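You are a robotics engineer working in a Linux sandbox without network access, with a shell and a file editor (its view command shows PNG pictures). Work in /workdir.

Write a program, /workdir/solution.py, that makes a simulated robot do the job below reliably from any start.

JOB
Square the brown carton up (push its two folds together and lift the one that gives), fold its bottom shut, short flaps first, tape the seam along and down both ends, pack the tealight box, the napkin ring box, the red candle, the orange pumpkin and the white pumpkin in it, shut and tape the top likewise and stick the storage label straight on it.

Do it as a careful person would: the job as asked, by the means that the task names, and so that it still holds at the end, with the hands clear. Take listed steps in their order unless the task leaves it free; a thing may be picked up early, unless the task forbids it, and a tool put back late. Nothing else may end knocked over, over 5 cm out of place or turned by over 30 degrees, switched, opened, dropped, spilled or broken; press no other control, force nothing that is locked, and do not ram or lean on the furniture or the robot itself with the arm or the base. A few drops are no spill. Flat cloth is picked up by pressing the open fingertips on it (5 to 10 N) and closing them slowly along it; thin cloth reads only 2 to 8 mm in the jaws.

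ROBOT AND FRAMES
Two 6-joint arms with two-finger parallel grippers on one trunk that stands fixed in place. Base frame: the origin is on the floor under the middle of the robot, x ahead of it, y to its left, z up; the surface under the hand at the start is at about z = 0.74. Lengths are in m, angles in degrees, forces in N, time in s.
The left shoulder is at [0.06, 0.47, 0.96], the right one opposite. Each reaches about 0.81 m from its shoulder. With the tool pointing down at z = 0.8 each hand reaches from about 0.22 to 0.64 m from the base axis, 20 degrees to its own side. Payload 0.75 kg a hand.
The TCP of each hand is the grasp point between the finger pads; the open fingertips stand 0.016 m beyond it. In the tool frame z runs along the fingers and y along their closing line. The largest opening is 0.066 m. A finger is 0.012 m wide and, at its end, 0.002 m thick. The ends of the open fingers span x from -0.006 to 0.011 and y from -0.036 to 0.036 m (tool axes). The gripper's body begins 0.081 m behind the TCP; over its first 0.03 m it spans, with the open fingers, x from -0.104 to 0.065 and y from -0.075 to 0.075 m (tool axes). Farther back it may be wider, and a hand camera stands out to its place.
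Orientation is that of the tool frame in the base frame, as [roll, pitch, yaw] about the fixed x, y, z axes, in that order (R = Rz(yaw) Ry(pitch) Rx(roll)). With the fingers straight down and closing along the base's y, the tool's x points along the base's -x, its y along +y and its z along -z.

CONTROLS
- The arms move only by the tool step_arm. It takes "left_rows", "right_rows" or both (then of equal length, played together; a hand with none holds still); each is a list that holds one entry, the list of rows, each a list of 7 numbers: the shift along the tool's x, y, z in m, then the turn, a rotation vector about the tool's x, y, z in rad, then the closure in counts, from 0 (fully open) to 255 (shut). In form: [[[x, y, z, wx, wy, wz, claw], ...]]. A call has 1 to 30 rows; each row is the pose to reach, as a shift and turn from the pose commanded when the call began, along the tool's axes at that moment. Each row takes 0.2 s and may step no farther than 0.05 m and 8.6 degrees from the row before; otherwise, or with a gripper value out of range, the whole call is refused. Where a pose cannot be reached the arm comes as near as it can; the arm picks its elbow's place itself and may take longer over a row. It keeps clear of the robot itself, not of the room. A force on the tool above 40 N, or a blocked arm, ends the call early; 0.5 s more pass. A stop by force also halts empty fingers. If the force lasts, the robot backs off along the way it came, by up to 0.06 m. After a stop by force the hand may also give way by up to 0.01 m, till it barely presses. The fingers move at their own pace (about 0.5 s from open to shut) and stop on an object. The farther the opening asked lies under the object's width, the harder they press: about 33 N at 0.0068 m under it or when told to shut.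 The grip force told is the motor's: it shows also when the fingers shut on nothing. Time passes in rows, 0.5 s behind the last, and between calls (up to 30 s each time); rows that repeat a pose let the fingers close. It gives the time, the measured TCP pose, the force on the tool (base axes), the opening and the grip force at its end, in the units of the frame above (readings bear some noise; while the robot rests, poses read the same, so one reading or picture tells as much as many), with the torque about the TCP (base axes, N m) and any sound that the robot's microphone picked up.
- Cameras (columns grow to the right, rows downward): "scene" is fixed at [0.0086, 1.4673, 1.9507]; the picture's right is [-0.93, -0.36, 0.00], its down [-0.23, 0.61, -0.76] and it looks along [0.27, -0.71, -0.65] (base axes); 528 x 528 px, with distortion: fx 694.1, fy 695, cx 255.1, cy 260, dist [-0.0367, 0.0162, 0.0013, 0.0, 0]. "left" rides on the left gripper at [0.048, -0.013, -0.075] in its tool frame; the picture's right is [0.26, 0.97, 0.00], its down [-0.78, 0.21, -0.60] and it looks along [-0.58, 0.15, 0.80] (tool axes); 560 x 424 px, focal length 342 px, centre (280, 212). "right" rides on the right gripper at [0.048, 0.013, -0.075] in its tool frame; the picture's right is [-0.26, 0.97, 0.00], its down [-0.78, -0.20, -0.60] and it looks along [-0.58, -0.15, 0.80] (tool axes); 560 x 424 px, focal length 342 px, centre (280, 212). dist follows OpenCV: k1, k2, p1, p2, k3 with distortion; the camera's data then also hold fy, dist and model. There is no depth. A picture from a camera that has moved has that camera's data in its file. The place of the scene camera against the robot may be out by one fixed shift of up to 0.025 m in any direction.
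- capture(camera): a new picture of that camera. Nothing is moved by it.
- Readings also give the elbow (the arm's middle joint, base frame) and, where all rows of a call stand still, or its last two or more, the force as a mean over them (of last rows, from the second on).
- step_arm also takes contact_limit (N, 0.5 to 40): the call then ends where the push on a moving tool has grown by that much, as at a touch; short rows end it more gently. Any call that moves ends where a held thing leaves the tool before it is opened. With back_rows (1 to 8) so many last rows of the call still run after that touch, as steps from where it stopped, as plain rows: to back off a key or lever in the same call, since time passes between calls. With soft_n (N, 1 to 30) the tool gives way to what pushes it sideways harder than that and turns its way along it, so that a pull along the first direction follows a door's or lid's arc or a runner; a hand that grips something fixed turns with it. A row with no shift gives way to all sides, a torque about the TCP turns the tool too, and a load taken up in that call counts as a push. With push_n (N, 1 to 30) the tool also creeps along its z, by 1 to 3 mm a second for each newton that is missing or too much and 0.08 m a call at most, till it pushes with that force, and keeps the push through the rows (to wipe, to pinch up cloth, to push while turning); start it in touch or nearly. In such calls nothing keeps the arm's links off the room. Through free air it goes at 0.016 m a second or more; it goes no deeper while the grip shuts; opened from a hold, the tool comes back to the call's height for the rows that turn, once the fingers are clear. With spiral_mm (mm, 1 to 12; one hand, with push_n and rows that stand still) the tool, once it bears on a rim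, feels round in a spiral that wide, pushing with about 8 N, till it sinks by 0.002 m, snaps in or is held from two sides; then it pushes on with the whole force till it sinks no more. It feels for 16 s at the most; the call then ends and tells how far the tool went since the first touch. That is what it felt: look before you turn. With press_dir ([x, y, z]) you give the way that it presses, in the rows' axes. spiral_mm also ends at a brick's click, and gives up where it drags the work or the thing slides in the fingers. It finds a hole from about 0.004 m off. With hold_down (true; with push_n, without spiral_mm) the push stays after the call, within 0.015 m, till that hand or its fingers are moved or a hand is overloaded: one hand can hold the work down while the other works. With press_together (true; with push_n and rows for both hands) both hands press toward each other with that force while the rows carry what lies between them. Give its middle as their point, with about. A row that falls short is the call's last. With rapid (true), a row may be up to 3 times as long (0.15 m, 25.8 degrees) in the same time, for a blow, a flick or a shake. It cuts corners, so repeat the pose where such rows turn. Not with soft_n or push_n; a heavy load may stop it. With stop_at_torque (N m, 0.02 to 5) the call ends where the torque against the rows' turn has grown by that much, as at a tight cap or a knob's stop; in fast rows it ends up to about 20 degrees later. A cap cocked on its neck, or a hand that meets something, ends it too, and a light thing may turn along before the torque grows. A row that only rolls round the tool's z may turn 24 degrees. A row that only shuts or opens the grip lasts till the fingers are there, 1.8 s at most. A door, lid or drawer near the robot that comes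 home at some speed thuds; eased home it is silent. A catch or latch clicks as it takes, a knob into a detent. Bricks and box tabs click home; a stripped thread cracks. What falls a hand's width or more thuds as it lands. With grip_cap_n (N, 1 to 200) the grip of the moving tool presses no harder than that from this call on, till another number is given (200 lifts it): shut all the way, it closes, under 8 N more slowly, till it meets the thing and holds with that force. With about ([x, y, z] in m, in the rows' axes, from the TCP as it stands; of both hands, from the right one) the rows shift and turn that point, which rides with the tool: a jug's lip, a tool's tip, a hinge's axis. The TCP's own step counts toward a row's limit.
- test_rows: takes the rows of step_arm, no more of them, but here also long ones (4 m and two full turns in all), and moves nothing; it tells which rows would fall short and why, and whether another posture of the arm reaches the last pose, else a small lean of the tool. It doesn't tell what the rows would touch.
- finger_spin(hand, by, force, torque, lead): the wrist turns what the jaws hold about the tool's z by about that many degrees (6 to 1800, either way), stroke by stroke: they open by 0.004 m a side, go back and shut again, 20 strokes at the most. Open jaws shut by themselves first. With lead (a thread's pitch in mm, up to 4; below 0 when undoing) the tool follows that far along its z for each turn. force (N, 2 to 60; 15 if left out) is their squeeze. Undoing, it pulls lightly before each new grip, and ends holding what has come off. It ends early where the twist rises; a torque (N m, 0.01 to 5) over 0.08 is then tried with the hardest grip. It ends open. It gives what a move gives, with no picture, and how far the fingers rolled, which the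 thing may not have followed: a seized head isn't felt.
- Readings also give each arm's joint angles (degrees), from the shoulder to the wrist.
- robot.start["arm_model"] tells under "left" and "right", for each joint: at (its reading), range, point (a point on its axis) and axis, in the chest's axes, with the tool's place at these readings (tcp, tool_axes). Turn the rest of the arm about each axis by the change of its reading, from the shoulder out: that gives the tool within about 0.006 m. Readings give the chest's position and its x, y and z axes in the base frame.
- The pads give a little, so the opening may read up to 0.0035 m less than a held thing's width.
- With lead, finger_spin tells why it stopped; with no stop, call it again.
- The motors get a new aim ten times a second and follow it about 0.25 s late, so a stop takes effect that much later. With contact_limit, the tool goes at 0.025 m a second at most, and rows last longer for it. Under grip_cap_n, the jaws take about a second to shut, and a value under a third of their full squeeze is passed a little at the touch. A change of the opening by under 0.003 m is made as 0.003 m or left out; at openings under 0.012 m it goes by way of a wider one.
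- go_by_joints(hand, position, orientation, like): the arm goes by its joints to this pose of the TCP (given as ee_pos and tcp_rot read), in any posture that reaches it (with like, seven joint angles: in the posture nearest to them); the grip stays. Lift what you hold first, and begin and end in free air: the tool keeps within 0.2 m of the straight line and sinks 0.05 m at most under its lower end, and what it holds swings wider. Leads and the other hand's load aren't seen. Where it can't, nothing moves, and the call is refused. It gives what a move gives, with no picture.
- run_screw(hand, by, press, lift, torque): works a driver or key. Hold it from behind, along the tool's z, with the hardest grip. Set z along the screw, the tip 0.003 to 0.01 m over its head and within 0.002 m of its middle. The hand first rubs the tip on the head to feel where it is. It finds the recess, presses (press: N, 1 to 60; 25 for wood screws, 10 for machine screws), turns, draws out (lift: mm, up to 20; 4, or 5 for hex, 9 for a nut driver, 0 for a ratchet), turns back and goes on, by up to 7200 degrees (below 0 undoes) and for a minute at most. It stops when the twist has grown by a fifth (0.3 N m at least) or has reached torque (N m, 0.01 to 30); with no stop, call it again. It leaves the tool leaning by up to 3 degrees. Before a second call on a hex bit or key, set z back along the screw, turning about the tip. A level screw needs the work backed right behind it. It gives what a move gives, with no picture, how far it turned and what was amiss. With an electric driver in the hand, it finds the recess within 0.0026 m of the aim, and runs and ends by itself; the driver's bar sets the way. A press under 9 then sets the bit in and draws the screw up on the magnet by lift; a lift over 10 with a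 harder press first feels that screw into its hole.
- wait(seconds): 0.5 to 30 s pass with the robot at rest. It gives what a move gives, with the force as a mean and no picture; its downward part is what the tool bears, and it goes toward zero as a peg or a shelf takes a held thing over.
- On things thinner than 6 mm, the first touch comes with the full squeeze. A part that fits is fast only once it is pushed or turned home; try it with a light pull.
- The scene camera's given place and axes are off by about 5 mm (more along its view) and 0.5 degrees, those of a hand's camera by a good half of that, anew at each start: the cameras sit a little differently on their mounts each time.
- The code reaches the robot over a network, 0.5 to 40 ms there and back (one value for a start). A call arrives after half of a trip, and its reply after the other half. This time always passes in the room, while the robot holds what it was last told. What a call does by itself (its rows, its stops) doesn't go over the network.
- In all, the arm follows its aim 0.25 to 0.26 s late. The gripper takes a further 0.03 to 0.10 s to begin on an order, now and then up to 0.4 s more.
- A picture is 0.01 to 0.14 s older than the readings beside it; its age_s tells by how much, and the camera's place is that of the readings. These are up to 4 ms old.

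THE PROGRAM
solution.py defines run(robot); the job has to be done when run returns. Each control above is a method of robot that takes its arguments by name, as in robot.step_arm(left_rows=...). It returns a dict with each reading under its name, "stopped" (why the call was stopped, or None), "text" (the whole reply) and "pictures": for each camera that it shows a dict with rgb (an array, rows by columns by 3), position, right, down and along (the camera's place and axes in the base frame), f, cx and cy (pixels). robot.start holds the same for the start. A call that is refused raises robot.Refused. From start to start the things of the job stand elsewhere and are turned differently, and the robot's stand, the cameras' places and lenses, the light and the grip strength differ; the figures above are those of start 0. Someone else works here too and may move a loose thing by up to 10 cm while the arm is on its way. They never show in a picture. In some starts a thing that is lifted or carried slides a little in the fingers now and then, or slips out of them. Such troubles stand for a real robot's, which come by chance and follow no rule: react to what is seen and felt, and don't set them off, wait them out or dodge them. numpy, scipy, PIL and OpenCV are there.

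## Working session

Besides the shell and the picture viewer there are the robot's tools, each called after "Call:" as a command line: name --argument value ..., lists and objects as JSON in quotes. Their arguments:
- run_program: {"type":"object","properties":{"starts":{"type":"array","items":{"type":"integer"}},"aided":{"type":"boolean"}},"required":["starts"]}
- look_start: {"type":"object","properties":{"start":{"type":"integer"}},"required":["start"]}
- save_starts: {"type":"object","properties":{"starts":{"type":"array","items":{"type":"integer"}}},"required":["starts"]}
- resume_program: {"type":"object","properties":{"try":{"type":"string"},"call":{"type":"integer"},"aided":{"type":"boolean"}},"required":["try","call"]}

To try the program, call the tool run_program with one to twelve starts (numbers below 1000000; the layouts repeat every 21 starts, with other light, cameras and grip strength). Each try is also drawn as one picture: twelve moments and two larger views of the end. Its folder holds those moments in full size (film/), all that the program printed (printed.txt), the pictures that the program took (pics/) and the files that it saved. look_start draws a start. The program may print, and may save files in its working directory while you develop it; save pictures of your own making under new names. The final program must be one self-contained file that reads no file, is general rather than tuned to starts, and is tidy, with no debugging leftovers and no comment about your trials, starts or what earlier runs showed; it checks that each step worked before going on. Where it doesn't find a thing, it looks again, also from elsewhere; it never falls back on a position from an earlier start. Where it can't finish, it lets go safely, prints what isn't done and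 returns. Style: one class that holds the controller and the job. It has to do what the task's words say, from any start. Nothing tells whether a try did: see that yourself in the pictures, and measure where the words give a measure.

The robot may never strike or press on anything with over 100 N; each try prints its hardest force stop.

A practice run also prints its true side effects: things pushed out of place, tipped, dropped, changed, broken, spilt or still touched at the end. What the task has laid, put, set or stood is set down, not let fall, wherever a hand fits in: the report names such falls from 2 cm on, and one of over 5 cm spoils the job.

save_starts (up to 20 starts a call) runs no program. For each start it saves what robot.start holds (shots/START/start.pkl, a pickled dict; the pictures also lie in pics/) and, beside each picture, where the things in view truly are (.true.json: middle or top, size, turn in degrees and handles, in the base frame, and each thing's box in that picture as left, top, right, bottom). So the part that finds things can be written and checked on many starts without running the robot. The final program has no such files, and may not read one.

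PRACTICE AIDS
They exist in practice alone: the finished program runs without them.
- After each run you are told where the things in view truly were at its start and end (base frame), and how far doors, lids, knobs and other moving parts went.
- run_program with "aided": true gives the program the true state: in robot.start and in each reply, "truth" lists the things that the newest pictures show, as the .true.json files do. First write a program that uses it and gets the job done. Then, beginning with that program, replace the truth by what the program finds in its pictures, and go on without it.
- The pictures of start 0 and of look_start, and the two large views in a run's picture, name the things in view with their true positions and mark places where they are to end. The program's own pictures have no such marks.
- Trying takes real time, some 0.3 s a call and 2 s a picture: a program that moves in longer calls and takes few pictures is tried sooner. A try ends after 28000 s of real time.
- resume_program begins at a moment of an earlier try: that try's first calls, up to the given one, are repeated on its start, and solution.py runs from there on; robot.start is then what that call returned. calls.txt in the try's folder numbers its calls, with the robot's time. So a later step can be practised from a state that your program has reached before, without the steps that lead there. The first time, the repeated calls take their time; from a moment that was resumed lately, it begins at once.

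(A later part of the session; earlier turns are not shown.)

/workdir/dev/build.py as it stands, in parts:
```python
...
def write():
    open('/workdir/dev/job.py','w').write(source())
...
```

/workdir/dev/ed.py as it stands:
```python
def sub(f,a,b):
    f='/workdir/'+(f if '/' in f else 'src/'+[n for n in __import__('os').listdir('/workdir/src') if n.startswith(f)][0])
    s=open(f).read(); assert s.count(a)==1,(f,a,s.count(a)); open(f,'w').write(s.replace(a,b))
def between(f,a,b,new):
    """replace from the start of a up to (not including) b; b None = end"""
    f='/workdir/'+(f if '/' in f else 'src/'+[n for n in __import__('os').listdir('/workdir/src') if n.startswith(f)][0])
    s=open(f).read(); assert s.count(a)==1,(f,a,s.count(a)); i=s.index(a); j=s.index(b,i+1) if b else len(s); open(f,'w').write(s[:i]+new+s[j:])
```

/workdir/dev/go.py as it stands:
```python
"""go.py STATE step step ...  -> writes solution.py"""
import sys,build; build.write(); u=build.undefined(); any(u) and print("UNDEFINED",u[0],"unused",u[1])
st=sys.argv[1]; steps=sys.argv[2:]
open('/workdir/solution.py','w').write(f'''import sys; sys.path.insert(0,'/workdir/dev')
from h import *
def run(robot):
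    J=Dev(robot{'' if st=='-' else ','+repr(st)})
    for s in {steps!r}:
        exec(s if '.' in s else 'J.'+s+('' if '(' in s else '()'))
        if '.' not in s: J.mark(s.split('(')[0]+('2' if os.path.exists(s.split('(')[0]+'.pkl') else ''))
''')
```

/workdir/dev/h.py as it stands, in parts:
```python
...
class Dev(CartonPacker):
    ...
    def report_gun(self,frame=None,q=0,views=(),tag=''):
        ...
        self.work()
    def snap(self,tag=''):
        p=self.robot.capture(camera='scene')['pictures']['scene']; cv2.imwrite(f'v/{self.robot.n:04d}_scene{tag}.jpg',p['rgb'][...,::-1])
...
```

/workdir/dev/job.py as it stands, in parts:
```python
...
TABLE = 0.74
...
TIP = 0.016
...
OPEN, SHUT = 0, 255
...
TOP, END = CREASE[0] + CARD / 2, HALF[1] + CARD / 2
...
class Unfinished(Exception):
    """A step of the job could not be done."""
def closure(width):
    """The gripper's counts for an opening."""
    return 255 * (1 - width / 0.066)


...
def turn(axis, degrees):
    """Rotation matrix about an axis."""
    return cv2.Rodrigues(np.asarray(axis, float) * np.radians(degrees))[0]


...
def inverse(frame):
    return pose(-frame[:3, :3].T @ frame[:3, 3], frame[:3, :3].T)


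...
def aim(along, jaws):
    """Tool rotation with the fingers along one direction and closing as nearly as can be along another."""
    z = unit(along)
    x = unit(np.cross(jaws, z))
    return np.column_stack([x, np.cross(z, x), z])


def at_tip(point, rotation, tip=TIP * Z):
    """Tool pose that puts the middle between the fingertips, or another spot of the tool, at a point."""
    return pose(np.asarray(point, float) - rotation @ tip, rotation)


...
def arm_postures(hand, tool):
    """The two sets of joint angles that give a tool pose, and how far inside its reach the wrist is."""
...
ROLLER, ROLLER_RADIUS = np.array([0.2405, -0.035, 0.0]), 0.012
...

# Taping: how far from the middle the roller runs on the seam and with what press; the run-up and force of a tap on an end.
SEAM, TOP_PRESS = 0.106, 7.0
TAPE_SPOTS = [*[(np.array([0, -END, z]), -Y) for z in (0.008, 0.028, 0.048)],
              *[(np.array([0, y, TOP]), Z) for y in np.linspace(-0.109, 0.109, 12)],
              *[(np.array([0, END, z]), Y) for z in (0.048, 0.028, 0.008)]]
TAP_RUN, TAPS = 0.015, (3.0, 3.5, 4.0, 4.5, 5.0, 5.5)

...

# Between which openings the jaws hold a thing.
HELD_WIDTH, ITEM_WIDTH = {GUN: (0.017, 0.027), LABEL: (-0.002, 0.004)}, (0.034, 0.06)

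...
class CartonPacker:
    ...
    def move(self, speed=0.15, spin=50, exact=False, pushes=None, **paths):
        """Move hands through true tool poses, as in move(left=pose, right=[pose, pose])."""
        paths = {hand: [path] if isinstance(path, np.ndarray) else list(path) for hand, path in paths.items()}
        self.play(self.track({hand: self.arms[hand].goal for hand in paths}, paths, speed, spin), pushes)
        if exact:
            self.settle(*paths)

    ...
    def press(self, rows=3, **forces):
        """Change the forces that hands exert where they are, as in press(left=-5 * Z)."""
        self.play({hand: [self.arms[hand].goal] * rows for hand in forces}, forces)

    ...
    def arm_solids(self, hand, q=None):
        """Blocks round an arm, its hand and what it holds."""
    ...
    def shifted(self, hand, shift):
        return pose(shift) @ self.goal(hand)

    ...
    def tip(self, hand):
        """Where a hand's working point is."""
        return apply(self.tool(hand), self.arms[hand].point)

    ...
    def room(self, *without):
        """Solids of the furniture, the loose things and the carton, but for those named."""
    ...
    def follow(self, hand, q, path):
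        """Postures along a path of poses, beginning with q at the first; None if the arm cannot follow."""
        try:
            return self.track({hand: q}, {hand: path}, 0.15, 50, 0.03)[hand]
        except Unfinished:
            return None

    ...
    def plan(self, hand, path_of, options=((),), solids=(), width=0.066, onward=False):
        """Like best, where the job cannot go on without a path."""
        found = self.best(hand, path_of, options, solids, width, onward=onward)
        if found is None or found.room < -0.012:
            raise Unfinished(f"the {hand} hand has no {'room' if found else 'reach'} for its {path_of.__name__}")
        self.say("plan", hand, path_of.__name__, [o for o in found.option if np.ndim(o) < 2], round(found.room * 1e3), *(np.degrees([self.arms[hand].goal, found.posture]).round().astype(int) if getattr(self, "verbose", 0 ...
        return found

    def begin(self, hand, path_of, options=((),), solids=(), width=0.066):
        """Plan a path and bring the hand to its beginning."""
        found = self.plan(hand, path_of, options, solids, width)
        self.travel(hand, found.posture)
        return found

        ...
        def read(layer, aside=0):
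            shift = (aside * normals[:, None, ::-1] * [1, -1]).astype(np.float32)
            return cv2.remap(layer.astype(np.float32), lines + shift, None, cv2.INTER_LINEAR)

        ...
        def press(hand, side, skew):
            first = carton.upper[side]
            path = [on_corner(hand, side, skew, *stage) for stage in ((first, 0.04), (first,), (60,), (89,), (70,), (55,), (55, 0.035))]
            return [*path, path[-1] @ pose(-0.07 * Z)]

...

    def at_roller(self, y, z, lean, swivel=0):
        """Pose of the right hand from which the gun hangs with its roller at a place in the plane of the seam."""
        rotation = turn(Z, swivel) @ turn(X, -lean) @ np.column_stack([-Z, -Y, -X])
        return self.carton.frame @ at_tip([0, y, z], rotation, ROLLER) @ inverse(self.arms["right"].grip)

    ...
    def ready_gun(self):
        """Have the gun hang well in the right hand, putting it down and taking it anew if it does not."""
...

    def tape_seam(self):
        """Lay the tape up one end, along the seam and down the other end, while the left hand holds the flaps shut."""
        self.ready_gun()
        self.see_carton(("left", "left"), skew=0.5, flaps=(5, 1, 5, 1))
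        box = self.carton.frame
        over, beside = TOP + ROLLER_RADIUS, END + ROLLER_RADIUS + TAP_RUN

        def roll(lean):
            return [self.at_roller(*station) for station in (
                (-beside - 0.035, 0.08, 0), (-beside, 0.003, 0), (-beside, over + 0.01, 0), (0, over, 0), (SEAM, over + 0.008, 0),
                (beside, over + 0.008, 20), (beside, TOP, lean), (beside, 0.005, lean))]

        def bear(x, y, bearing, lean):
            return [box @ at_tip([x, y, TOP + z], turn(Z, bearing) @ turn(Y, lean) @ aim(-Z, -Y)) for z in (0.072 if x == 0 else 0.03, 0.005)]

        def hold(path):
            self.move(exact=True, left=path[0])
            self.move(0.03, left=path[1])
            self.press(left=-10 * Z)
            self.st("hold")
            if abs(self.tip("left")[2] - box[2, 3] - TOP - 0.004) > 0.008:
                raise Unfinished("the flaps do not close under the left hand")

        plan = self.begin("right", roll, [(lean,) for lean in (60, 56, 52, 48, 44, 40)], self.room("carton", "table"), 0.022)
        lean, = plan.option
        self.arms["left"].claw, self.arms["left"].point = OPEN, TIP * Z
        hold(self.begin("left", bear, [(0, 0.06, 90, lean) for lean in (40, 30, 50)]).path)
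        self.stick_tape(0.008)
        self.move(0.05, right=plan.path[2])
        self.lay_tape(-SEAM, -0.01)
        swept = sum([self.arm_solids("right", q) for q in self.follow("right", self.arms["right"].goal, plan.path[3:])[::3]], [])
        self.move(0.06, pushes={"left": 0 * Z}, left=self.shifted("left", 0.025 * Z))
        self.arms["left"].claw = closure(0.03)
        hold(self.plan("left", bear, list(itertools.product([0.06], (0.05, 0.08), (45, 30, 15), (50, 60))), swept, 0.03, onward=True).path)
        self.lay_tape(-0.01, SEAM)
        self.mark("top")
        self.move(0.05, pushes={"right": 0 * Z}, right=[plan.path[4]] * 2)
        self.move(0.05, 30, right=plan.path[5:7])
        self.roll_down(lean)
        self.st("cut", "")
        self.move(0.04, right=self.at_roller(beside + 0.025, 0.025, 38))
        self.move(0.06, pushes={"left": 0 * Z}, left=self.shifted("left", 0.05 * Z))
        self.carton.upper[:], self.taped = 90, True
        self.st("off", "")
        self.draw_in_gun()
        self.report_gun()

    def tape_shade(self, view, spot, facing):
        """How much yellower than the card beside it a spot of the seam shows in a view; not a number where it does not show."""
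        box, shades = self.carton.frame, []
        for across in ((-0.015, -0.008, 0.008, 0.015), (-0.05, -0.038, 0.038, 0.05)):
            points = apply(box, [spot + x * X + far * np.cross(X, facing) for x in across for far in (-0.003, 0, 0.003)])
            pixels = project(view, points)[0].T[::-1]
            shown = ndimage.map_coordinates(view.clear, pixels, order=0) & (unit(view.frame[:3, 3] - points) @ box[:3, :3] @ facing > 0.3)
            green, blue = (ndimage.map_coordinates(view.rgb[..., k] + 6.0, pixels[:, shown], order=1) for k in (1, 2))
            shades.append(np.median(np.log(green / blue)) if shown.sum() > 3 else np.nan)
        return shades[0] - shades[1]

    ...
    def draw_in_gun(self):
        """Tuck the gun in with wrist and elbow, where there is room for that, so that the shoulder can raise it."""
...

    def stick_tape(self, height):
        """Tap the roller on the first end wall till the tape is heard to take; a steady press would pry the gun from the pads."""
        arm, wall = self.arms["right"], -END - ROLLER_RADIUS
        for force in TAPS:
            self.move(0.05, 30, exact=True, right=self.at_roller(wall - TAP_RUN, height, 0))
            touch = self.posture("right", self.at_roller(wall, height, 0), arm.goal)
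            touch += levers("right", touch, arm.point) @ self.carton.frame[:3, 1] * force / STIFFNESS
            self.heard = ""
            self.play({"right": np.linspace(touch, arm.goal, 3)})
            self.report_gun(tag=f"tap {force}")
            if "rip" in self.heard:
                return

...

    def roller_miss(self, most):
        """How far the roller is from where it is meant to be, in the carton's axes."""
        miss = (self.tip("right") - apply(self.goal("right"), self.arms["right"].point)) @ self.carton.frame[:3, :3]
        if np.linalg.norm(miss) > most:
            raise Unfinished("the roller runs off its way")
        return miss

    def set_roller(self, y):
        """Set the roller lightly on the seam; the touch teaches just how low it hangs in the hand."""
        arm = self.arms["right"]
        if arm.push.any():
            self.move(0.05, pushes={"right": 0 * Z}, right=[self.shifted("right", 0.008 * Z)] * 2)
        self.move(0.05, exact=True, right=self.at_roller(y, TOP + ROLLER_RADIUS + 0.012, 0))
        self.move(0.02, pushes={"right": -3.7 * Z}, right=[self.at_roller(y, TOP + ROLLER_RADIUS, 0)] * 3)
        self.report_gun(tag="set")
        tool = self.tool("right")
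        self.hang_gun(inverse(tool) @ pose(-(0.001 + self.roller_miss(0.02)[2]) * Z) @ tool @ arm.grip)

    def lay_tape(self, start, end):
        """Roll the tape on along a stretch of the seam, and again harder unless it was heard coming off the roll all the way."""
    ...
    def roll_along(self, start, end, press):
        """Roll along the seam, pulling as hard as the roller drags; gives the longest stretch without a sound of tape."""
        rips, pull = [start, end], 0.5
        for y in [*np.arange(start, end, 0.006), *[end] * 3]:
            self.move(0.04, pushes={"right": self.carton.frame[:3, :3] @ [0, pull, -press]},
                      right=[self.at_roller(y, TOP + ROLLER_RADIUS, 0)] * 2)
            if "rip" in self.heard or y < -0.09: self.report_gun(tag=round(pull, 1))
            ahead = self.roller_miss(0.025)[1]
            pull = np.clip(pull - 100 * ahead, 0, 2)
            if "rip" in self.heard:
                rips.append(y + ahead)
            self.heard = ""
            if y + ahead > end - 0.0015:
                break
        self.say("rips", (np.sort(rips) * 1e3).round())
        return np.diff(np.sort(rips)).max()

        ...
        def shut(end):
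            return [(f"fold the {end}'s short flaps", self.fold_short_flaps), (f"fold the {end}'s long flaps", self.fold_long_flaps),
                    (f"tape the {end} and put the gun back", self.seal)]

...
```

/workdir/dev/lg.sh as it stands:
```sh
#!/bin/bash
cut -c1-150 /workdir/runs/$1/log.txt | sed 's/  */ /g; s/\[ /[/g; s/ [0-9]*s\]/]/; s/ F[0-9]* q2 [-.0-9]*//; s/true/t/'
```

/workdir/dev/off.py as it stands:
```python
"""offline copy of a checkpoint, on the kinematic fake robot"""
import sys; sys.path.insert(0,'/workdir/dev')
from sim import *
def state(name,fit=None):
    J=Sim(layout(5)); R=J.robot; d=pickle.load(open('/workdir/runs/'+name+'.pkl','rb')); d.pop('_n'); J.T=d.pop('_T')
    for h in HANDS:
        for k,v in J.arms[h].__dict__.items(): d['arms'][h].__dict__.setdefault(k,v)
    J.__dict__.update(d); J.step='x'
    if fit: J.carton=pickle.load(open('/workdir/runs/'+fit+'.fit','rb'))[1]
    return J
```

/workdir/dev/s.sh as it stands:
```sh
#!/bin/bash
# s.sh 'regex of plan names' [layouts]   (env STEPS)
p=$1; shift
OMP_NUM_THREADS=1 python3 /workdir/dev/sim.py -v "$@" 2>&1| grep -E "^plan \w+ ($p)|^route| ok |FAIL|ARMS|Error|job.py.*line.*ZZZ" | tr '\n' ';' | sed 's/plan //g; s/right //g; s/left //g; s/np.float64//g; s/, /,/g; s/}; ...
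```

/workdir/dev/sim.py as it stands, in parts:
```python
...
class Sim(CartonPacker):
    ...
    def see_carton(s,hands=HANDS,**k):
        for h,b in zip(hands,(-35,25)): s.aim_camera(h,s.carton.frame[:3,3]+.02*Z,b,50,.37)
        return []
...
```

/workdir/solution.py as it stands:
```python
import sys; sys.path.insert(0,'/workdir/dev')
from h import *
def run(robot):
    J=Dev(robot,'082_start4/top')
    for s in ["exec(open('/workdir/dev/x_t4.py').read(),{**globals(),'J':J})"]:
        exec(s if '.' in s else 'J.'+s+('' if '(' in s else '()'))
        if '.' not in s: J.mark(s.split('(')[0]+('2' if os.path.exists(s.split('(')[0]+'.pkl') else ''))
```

View /tmp/a.png

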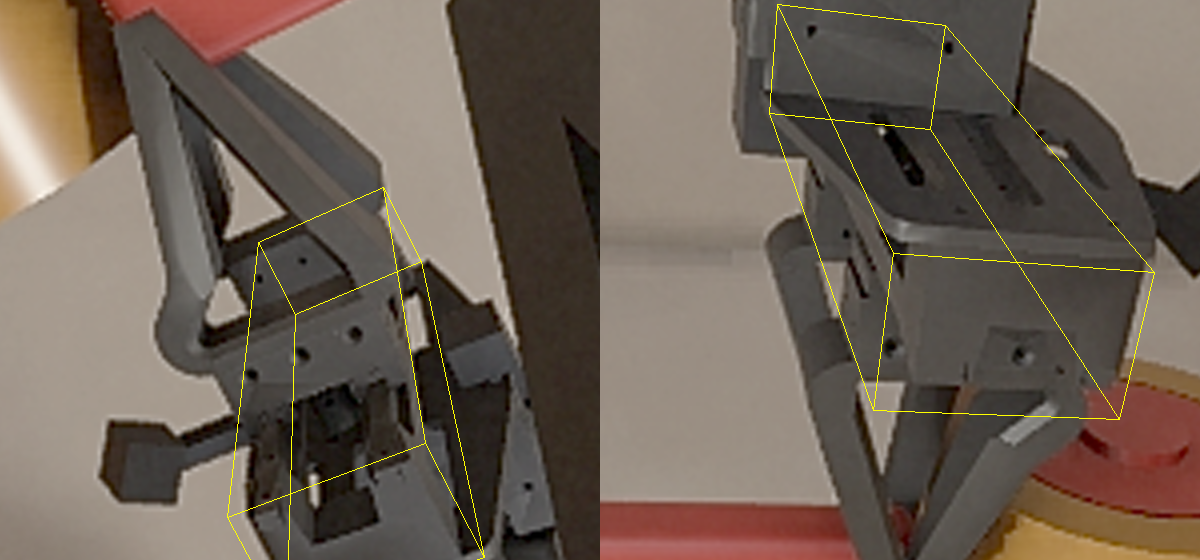

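```bash
cd /workdir; python3 - <<'E'
import sys,glob; sys.path.insert(0,'dev')
from ed import *
sub('50','def at_roller(self, y, z, lean, swivel=0):','def at_roller(self, y, z, lean=0, pitch=0):')
sub('50','turn(Z, swivel) @ turn(X, -lean)','turn(Y, pitch) @ turn(X, -lean)')
between('50','    def tape_seam(self):','    def tape_shade(','''    def tape_seam(self):
        """Lay the tape up one end, along the seam and down the other end, while the left hand holds the flaps shut.

        At the ends the gun lies as flat as there is room for, since a press across it would pry it from the pads.
        """
        self.ready_gun()
        self.see_carton(("left", "left"), skew=0.5, flaps=(5, 1, 5, 1))
        box = self.carton.frame
        over, beside = TOP + ROLLER_RADIUS + 0.01, END + ROLLER_RADIUS

        def up(flattest):
            leans = -np.minimum(np.interp(box[2, 3] + END_SPOTS - TABLE, [0.07, 0.093], [65, 76]), flattest)
            return [self.at_roller(-beside - 0.04, 0.06, leans[0]), self.at_roller(-beside - 0.012, END_SPOTS[0], leans[0]),
                    *[self.at_roller(-beside, z, lean) for z, lean in zip(END_SPOTS, leans)],
                    self.at_roller(-beside - 0.012, over, leans[-1]), self.at_roller(-beside, over)]

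        def roll(high, fall, pitch):
            return [*first, self.at_roller(0, over - 0.01), self.at_roller(SEAM[1], over), self.at_roller(beside + 0.015, over, 25),
                    self.at_roller(beside + 0.012, TOP, high, pitch),
                    *[self.at_roller(beside, z, lean, pitch) for z, lean in zip(END_SPOTS[::-1], np.linspace(high, high - fall, 3))]]

        def bear(x, y, bearing, lean):
            return [box @ at_tip([x, y, TOP + z], turn(Z, bearing) @ turn(Y, lean) @ aim(-Z, -Y)) for z in (0.072 if x == 0 else 0.03, 0.005)]

        def hold(path):
            self.move(exact=True, left=path[0])
            self.move(0.03, left=path[1])
            self.press(left=-10 * Z)
            self.st("hold")
            if abs(self.tip("left")[2] - box[2, 3] - TOP - 0.004) > 0.008:
                raise Unfinished("the flaps do not close under the left hand")

        solids = self.room("carton", "table")
        first = self.plan("right", up, [(76,), (65,), (45,), (0,)], solids, 0.022).path
        path = self.begin("right", roll, list(itertools.product((80, 72, 64, 56, 48), (0, 5, 10, 15, 20), (0, 15))), solids, 0.022).path
        self.arms["left"].claw, self.arms["left"].point = OPEN, TIP * Z
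        hold(self.begin("left", bear, [(0, 0.06, 90, lean) for lean in (40, 30, 50)]).path)
        self.move(0.06, exact=True, right=path[1])
        self.tape_end(path[2:5], box[:3, 1])
        self.move(0.05, 30, right=path[5:7])
        self.lay_tape(SEAM[0], -0.01)
        swept = sum([self.arm_solids("right", q) for q in self.follow("right", self.arms["right"].goal, path[7:])[::3]], [])
        self.move(0.06, pushes={"left": 0 * Z}, left=self.shifted("left", 0.025 * Z))
        self.arms["left"].claw = closure(0.03)
        hold(self.plan("left", bear, list(itertools.product([0.06], (0.05, 0.08), (45, 30, 15), (50, 60))), swept, 0.03, onward=True).path)
        self.lay_tape(-0.01, SEAM[1])
        self.move(0.05, pushes={"right": 0 * Z}, right=[path[8]] * 2)
        self.move(0.05, 30, right=path[9:11])
        self.tape_end(path[11:], -box[:3, 1])
        self.move(0.04, right=self.shifted("right", 0.012 * box[:3, 1]))
        self.move(0.06, pushes={"left": 0 * Z}, left=self.shifted("left", 0.05 * Z))
        self.carton.upper[:], self.taped = 90, True
        self.st("off", "")
        self.draw_in_gun()
        self.report_gun()

''')
between('50','    def stick_tape(self','    def roller_miss','''    def tape_end(self, stations, inward):
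        """Press the tape onto an end wall spot by spot, harder and harder till it is heard to take or the jaws give."""
        arm = self.arms["right"]
        for tool in stations:
            self.heard, width = "", arm.width
            self.move(0.04, 30, right=tool)
            for force in np.arange(2.0, 6.1, 0.5):
                if "rip" in self.heard or arm.width > width + 0.001:
                    break
                self.press(right=force * inward)
                self.report_gun(tag=force)
            self.press(right=0 * inward)

''')
sub('50','TOP + ROLLER_RADIUS + 0.012, 0)','TOP + ROLLER_RADIUS + 0.01)')
sub('50','self.at_roller(y, TOP + ROLLER_RADIUS, 0)] * 3','self.at_roller(y, TOP + ROLLER_RADIUS)] * 3')
sub('50','self.at_roller(y, TOP + ROLLER_RADIUS, 0)] * 2','self.at_roller(y, TOP + ROLLER_RADIUS)] * 2')
sub('50','''            if "rip" in self.heard or y < -0.09: self.report_gun(tag=round(pull, 1))\n''','''            if abs(y) > 0.1: self.report_gun(tag=round(pull, 1))\n''')
between('10','# Taping: how far','TAPE_SPOTS','''# Taping: the roller's run along the seam and its press there, its heights on an end wall, and the spots to be covered.
SEAM, TOP_PRESS = (-0.106, 0.114), 7.0
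END_SPOTS = np.array([0.012, 0.031, 0.05])
''')
between('10','TAP_RUN, TAPS','\n# Between which','')
E
cd dev; python3 go.py - x; grep -n "text\|heard" sim.py | head; time STEPS='closed;seal' ./s.sh 'up|roll'
```

```text
UNDEFINED [] unused ['on_level', 'optimize']
2:import sys,os,io,contextlib,traceback; sys.path.insert(0,'/workdir/dev')
8:        s.n+=1; d=dict(time=s.t,stopped=None,text='heard: rip snap')
53:    with contextlib.redirect_stdout(out):
up [76] 49;roll [80,15,15] 17;5 ok t=185 calls=101 cpu=15 {'wp': '0.39,-0.03,38','twist': 0.43}
up [76] 31;roll [72,5,15] 15;0 ok t=175 calls=100 cpu=17 {'wp': '0.40,-0.02,35','lift': 3,'lay': 2,'twist': 0.42}
up [76] 50;roll [80,15,15] 18;2 ok t=183 calls=101 cpu=14 {'wp': '0.41,-0.03,38','twist': 0.43}
up [76] 34;roll [80,15,15] 17;4 ok t=175 calls=99 cpu=12 {'wp': '0.38,-0.03,35','twist': 0.42}
up [76] 50;roll [80,15,15] 17;7 ok t=179 calls=100 cpu=18 {'wp': '0.39,-0.03,35','twist': 0.43}
route 114 3 [0.05 0.05 0.05 0.05 0.05 0.05];up [76] 50;roll [80,15,15] 16;ARMS 3;ARMS 3;route 117 4 [0.05 0.05 0.05 0.05 0.05 0.05];8 ok t=182 calls=100 cpu=26 {'wp': '0.36,-0.06,35','twist': 0.41,'arms_seal': 3}
up [76] 50;roll [80,15,15] 17;9 ok t=176 calls=100 cpu=11 {'wp': '0.39,-0.03,35','twist': 0.42}
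up [76] 29;roll [80,15,15] 17;13 ok t=178 calls=101 cpu=9 {'wp': '0.38,-0.03,35','twist': 0.42}
up [45] 22;roll [72,15,0] 16;16 ok t=170 calls=100 cpu=9 {'wp': '0.35,0.04,44','twist': 0.41}
up [76] 48;roll [80,15,15] 16;18 ok t=177 calls=100 cpu=8 {'wp': '0.36,-0.05,32','twist': 0.42}
up [76] 13;roll [80,15,15] 13;20 ok t=178 calls=100 cpu=8 {'wp': '0.39,-0.03,35','twist': 0.4}
real	1m15.558s
user	2m26.069s
sys	0m0.166s
```

```bash
cd /workdir && python3 - <<'E'
s=open('dev/h.py').read()
s=s.replace("    def snap(self","    def plan(self,hand,path_of,options=((),),*a,**k): return super().plan(hand,path_of,getattr(self,'FORCE',{}).get(path_of.__name__,options),*a,**k)\n    def snap(self")
open('dev/h.py','w').write(s)
E
cd dev; python3 go.py 072_start4/fold_long_flaps "J.FORCE=dict(up=[(65,)],roll=[(80,15,15)])" tape_seam return_gun "J.check_tape()"
```

```text
UNDEFINED [] unused ['on_level', 'optimize']
```

Call:
resume_program --try "072_start4" --call 167 --aided true

```text
start 4: the program crashed; ended at 354 s after 25 calls; force stops 0; side effects: tape gun is still touched; picture: runs/084_start4/film.png
truly, at the start (base frame, m): brown carton middle [0.326, 0.064, 0.742], turned -86.0 degrees; tealight box middle [0.476, 0.435, 0.758], turned 132.0 degrees; brown carton inside top [0.277, 0.06, 0.828], turned -86.0 degrees; napkin ring box middle [0.307, 0.352, 0.76], turned 16.0 degrees; red candle middle [0.655, 0.123, 0.761], turned 97.0 degrees; orange pumpkin middle [0.438, 0.31, 0.762], turned 76.0 degrees; white pumpkin middle [0.571, 0.2, 0.762], turned 41.0 degrees; storage label middle [0.646, -0.39, 0.815], turned -91.0 degrees; brown carton back wall middle [0.34, -0.105, 0.752], turned to 178.0 degrees (shut 90.0, open 0.0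); brown carton back top flap middle [0.438, -0.097, 0.752], turned to 0.0 degrees (shut 90.0, open 0.0); brown carton back bottom flap middle [0.241, -0.113, 0.752], turned to 0.0 degrees (shut 90.0, open 0.0); brown carton left wall middle [0.324, 0.099, 0.749], turned to 2.0 degrees (shut 90.0, open 0.0); brown carton front top flap middle [0.425, 0.072, 0.742], turned to 0.0 degrees (shut 90.0, open 0.0); brown carton front bottom flap middle [0.228, 0.057, 0.742], turned to 0.0 degrees (shut 90.0, open 0.0); brown carton left top flap middle [0.418, 0.107, 0.749], turned to 0.0 degrees (shut 90.0, open 0.0); brown carton left bottom flap middle [0.229, 0.092, 0.749], turned to 0.0 degrees (shut 90.0, open 0.0)
truly, at the end (base frame, m): brown carton middle [0.307, -0.078, 0.881], turned -54.0 degrees; tealight box middle [0.476, 0.435, 0.758], turned 132.0 degrees; napkin ring box middle [0.307, 0.352, 0.76], turned 16.0 degrees; red candle middle [0.655, 0.123, 0.761], turned 97.0 degrees; orange pumpkin middle [0.438, 0.31, 0.762], turned 76.0 degrees; white pumpkin middle [0.571, 0.2, 0.762], turned 41.0 degrees; storage label middle [0.646, -0.39, 0.815], turned -91.0 degrees; red tape gun middle [0.495, -0.221, 1.204], turned 4.0 degrees; brown carton left bottom flap middle [0.332, 0.034, 0.934], turned to 88.9 degrees (shut 90.0, open 0.0); brown carton front bottom flap middle [0.335, -0.057, 0.963], turned to 53.2 degrees (shut 90.0, open 0.0); brown carton left wall middle [0.308, 0.069, 0.881], turned to 87.8 degrees (shut 90.0, open 0.0); brown carton back bottom flap middle [0.424, 0.0, 0.964], turned to 51.7 degrees (shut 90.0, open 0.0); brown carton right bottom flap middle [0.427, -0.092, 0.934], turned to 88.9 degrees (shut 90.0, open 0.0);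 brown carton back wall middle [0.451, 0.019, 0.881], turned to 92.2 degrees (shut 90.0, open 0.0); brown carton left top flap middle [0.308, 0.069, 0.787], turned to 0.0 degrees (shut 90.0, open 0.0); brown carton right wall middle [0.451, -0.127, 0.881], turned to 87.8 degrees (shut 90.0, open 0.0)
truly, parts that move: brown carton back wall turns from 90 (shut) to 0 (open) degrees: 178 at the start, 92.2 to 178 on the way, 92.2 at the end; brown carton back top flap turns from 90 (shut) to 0 (open) degrees: 0 at the start, 0 to 0.4 on the way, 0.4 at the end; brown carton back bottom flap turns from 90 (shut) to 0 (open) degrees: 0 at the start, 0 to 51.7 on the way, 51.7 at the end; brown carton left wall turns from 90 (shut) to 0 (open) degrees: 2 at the start, 2 to 87.8 on the way, 87.8 at the end; brown carton front top flap turns from 90 (shut) to 0 (open) degrees: 0 at the start, 0 to 1.6 on the way, 1.6 at the end; brown carton front bottom flap turns from 90 (shut) to 0 (open) degrees: 0 at the start, 0 to 53.2 on the way, 53.2 at the end; brown carton left top flap turns from 90 (shut) to 0 (open) degrees: 0 at the start, 0 to 0 on the way, 0 at the end; brown carton left bottom flap turns from 90 (shut) to 0 (open) degrees: 0 at the start, 0 to 88.9 on the way, 88.9 at the end
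resumed 167 301.9 301.9
Traceback (most recent call last):
  File "solution.py", line 6, in run
    exec(s if '.' in s else 'J.'+s+('' if '(' in s else '()'))
    ~~~~^^^^^^^^^^^^^^^^^^^^^^^^^^^^^^^^^^^^^^^^^^^^^^^^^^^^^^
  File "<string>", line 1, in <module>
  File "/workdir/dev/job.py", line 1630, in tape_seam
    path = self.begin("right", roll, list(itertools.product((80, 72, 64, 56, 48), (0, 5, 10, 15, 20), (0, 15))), solids, 0.022).path
           ~~~~~~~~~~^^^^^^^^^^^^^^^^^^^^^^^^^^^^^^^^^^^^^^^^^^^^^^^^^^^^^^^^^^^^^^^^^^^^^^^^^^^^^^^^^^^^^^^^^^^^^^^^^^^^^^^^^^
  File "/workdir/dev/job.py", line 772, in begin
    found = self.plan(hand, path_of, options, solids, width)
  File "/workdir/dev/h.py", line 99, in plan
    def plan(self,hand,path_of,options=((),),*a,**k): return super().plan(hand,path_of,getattr(self,'FORCE',{}).get(path_of.__name__,options),*a,**k)
                                                             ~~~~~~~~~~~~^^^^^^^^^^^^^^^^^^^^^^^^^^^^^^^^^^^^^^^^^^^^^^^^^^^^^^^^^^^^^^^^^^^^^^^^^^^^
  File "/workdir/dev/job.py", line 766, in plan
    raise Unfinished(f"the {hand} hand has no {'room' if found else 'reach'} for its {path_of.__name__}")
job.Unfinished: the right hand has no reach for its roll
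```

```bash
cd /workdir && dev/lg.sh 084_start4 | cut -c1-110 | tail -n +7 | grep -v "plan\|bbf"
```

```text
[186] gun fit q0.51 [-1. 4. 2.] [1.4 2.6 -0.9]
[186] [11 -186 180] t [13 -183 182] sw [0 1] w21.9 
[192] carton q0.55 err [-1. -1. 0.] y0.4 skew -2.6 [53. 89. 55. 90.]
```

```bash
cd /workdir && cat > /tmp/t.py <<'E'
import sys,glob; sys.path.insert(0,'/workdir/dev')
from off import *
J=state('082_start4/top'); b=END+ROLLER_RADIUS; J.things.pop(GUN,0)
for st in [(-b-.04,.06,-65),(-b,.012,-65),(-b-.012,.08,-65),(-b,.08,0),(0,.07,0),(.114,.08,0),(b+.015,.08,25),(b+.012,TOP,80,0),(b+.012,TOP,80,15),(b,.05,80,15),(b,.012,65,15)]:
    t=J.at_roller(*st); P,sp=arm_postures('right',inverse(J.arms['right'].base)@t); print(np.round(st,3),round(sp,3),[np.degrees(q).round().astype(int) for q in P])
E
python3 /tmp/t.py
```

```text
[ -0.176   0.06  -65.   ] 0.251 [array([  5,  23, 119, 144,  59, -94]), array([  5,  23, 119, -36, -59,  86])]
[ -0.136   0.012 -65.   ] 0.269 [array([  11,   29,  124,  153,   66, -103]), array([ 11,  29, 124, -27, -66,  77])]
[ -0.148   0.08  -65.   ] 0.262 [array([  9,  18, 122, 148,  56, -95]), array([  9,  18, 122, -32, -56,  85])]
[-0.136  0.08   0.   ] 0.257 [array([  34,   -5,  121,  173,   27, -174]), array([ 34,  -5, 121,  -7, -27,   6])]
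[0.   0.07 0.  ] 0.24 [array([  59,    0,  117, -141,   35,  145]), array([ 59,   0, 117,  39, -35, -35])]
[0.114 0.08  0.   ] 0.183 [array([  74,   10,  103, -118,   43,  125]), array([ 74,  10, 103,  62, -43, -55])]
[ 0.151  0.08  25.   ] 0.111 [array([  85,   24,   82, -104,   50,   85]), array([ 85,  24,  82,  76, -50, -95])]
[ 0.148  0.058 80.     0.   ] 0.042 [array([  94,   53,   54, -100,   57,   29]), array([  94,   53,   54,   80,  -57, -151])]
[ 0.148  0.058 80.    15.   ] 0.022 [array([ 91,  54,  42, -74,  54,   5]), array([  91,   54,   42,  106,  -54, -175])]
[ 0.136  0.05  80.    15.   ] 0.033 [array([ 91,  51,  49, -77,  52,  10]), array([  91,   51,   49,  103,  -52, -170])]
[ 0.136  0.012 65.    15.   ] 0.045 [array([ 88,  47,  56, -81,  49,  29]), array([  88,   47,   56,   99,  -49, -151])]
```

```bash
cd /workdir && python3 - <<'E'
import sys,glob; sys.path.insert(0,'dev')
from ed import *
sub('50','(80, 72, 64, 56, 48)','(80, 76, 70, 62, 54, 46)')
E
cd dev; python3 go.py 072_start4/fold_long_flaps "J.FORCE=dict(up=[(65,)],roll=[(76,10,15),(76,10,11)])" tape_seam return_gun "J.check_tape()"
```

```text
UNDEFINED [] unused ['on_level', 'optimize']
```

Call:
resume_program --try "072_start4" --call 167 --aided true

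```text
start 4: the program ran to its end; ended at 532 s after 142 calls; force stops 0; side effects: none; picture: runs/085_start4/film.png
truly, at the start (base frame, m): brown carton middle [0.326, 0.064, 0.742], turned -86.0 degrees; tealight box middle [0.476, 0.435, 0.758], turned 132.0 degrees; brown carton inside top [0.277, 0.06, 0.828], turned -86.0 degrees; napkin ring box middle [0.307, 0.352, 0.76], turned 16.0 degrees; red candle middle [0.655, 0.123, 0.761], turned 97.0 degrees; orange pumpkin middle [0.438, 0.31, 0.762], turned 76.0 degrees; white pumpkin middle [0.571, 0.2, 0.762], turned 41.0 degrees; storage label middle [0.646, -0.39, 0.815], turned -91.0 degrees; brown carton back wall middle [0.34, -0.105, 0.752], turned to 178.0 degrees (shut 90.0, open 0.0); brown carton back top flap middle [0.438, -0.097, 0.752], turned to 0.0 degrees (shut 90.0, open 0.0); brown carton back bottom flap middle [0.241, -0.113, 0.752], turned to 0.0 degrees (shut 90.0, open 0.0); brown carton left wall middle [0.324, 0.099, 0.749], turned to 2.0 degrees (shut 90.0, open 0.0); brown carton front top flap middle [0.425, 0.072, 0.742], turned to 0.0 degrees (shut 90.0, open 0.0); brown carton front bottom flap middle [0.228, 0.057, 0.742], turned to 0.0 degrees (shut 90.0, open 0.0); brown carton left top flap middle [0.418, 0.107, 0.749], turned to 0.0 degrees (shut 90.0, open 0.0); brown carton left bottom flap middle [0.229, 0.092, 0.749], turned to 0.0 degrees (shut 90.0, open 0.0)
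truly, at the end (base frame, m): brown carton middle [0.306, -0.073, 0.881], turned -54.0 degrees; tealight box middle [0.476, 0.435, 0.758], turned 132.0 degrees; napkin ring box middle [0.307, 0.352, 0.76], turned 16.0 degrees; red candle middle [0.655, 0.123, 0.761], turned 97.0 degrees; orange pumpkin middle [0.438, 0.31, 0.762], turned 76.0 degrees; white pumpkin middle [0.571, 0.2, 0.762], turned 41.0 degrees; storage label middle [0.646, -0.39, 0.815], turned -91.0 degrees; brown carton right bottom flap middle [0.426, -0.087, 0.933], turned to 90.0 degrees (shut 90.0, open 0.0); brown carton right wall middle [0.45, -0.122, 0.881], turned to 87.7 degrees (shut 90.0, open 0.0); brown carton left bottom flap middle [0.33, 0.038, 0.933], turned to 90.0 degrees (shut 90.0, open 0.0); brown carton left wall middle [0.306, 0.074, 0.881], turned to 87.7 degrees (shut 90.0, open 0.0); brown carton front bottom flap middle [0.341, -0.048, 0.937], turned to 90.2 degrees (shut 90.0, open 0.0); brown carton back bottom flap middle [0.415, -0.001, 0.937], turned to 90.3 degrees (shut 90.0, open 0.0); brown carton right top flap middle [0.45, -0.122, 0.787], turned to 0.1 degrees (shut 90.0, open 0.0); red tape gun middle [0.404, -0.346, 0.769], turned 11.0 degrees; brown carton left top flap middle [0.306, 0.074, 0.787], turned to -0.0 degrees (shut 90.0, open 0.0)
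truly, parts that move: brown carton back wall turns from 90 (shut) to 0 (open) degrees: 178 at the start, 92.2 to 178 on the way, 92.3 at the end; brown carton back top flap turns from 90 (shut) to 0 (open) degrees: 0 at the start, 0 to 1.4 on the way, 1.4 at the end; brown carton back bottom flap turns from 90 (shut) to 0 (open) degrees: 0 at the start, 0 to 90.3 on the way, 90.3 at the end; brown carton left wall turns from 90 (shut) to 0 (open) degrees: 2 at the start, 2 to 87.8 on the way, 87.7 at the end; brown carton front top flap turns from 90 (shut) to 0 (open) degrees: 0 at the start, 0 to 1.6 on the way, 0.5 at the end; brown carton front bottom flap turns from 90 (shut) to 0 (open) degrees: 0 at the start, 0 to 90.3 on the way, 90.2 at the end; brown carton left top flap turns from 90 (shut) to 0 (open) degrees: 0 at the start, 0 to 0 on the way, -0 at the end; brown carton left bottom flap turns from 90 (shut) to 0 (open) degrees: 0 at the start, 0 to 90 on the way, 90 at the end
resumed 167 301.9 301.9
```

```bash
cd /workdir && dev/lg.sh 085_start4 | cut -c1-110 | tail -n +7 | grep -v "plan left\|bbf"
```

```text
[186] gun fit q0.53 [-2. -1. 2.] [1.3 0.3 -0.1]
[186] [2 -181 180] t [3 -179 181] sw [0 0] w21.9 
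[192] carton q0.55 err [-1. -0. 1.] y0.5 skew -2.7 [53. 89. 55. 90.]
[192] plan right up [65] 50
[192] plan right roll [76, 10, 11] 50
[198] hold rw=87.7 C(306 -76 883 y-54 t90) |l e1,0,0 F-8.4,13.3,25 w65.1 |r e-1,-1,-2 F0.6,0.4,-1 w21.9
[204] 2.0 [1 -134 14] t [3 -136 10] sw [0 1] w21.9 
[205] 2.5 [1 -133 14] t [3 -136 8] sw [0 1] w21.9 
[206] 3.0 [1 -133 14] t [3 -136 9] sw [0 1] w21.9 rip
[209] 2.0 [0 -133 31] t [1 -136 25] sw [0 1] w21.9 
[210] 2.5 [0 -133 32] t [1 -136 25] sw [0 1] w21.9 rip
[213] 2.0 [0 -133 51] t [1 -136 46] sw [0 1] w21.9 
[214] 2.5 [-1 -133 53] t [2 -135 49] sw [0 0] w21.9 
[215] 3.0 [0 -132 53] t [2 -135 49] sw [0 1] w21.9 
[216] 3.5 [1 -132 53] t [2 -136 48] sw [0 1] w21.9 rip
[222] set [1 -108 71] t [1 -115 70] sw [-1 1] w21.9 rip
[223] 0.5 [-4 -110 69] t [1 -114 70] sw [1 0] w21.9 rip
[239] rips [-110. -106. -88. -65. -51. -27. -10. -10.]
[246] hold lw=87.7 C(305 -73 881 y-54 t90) |l e0,-1,1 F1.7,-2.0,17 w30.0 |r e0,1,-1 F10.2,11.4,-10 w21.9
[266] 0.7 [2 102 69] t [2 98 70] sw [0 0] w21.9 
[267] 0.9 [0 112 70] t [-1 109 70] sw [0 0] w21.9 rip
[268] 0.7 [1 115 70] t [1 112 70] sw [0 -1] w21.9 
[268] rips [-10. 11. 32. 57. 72. 90. 112. 114.]
[272] 2.0 [-5 136 42] t [-2 138 33] sw [1 -2] w22.1 rip
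[275] 2.0 [-1 135 22] t [1 136 15] sw [1 -2] w22.1 rip
[278] 2.0 [0 134 4] t [2 136 -5] sw [1 -3] w22.4 
[279] 2.5 [1 129 4] t [3 135 -10] sw [1 -5] w23.0 
[280] 3.0 [4 124 4] t [7 135 -16] sw [2 -7] w23.5 
[283] off btf=1.4 rw=87.7 C(306 -73 881 y-54 t90)
[284] tuck 89.0453 55.8267 29.6818 64 11.0234
[285] !! step_arm None ['heard: snap']
[286] [-341 -388 157] t [-329 -398 143] sw [-1 -7] w23.2 snap
[287] MARK tape_seam
[287] plan right lay [68, -15, 5] 20
[292] [-77 -400 -99] t [-94 -401 -127] sw [0 -11] w23.2 snap
[297] MARK return_gun
[303] carton q0.52 err [1. 0. 2.] y0.2 skew -2.2 [89. 90. 88. 90.]
[303] rw=87.7 C(306 -73 881 y-54 t90)
[309] tape . . . . . . . 69 72 71 70 71 . . . . . .
[309] tape . . . 53 52 50 47 45 40 36 31 25 25 26 . . . .
[309] tape . . . . . . . . . . . . . 66 68 80 79 82
[309] tape 51 55 52 4 0 1 2 . . . . . . . . . . .
```

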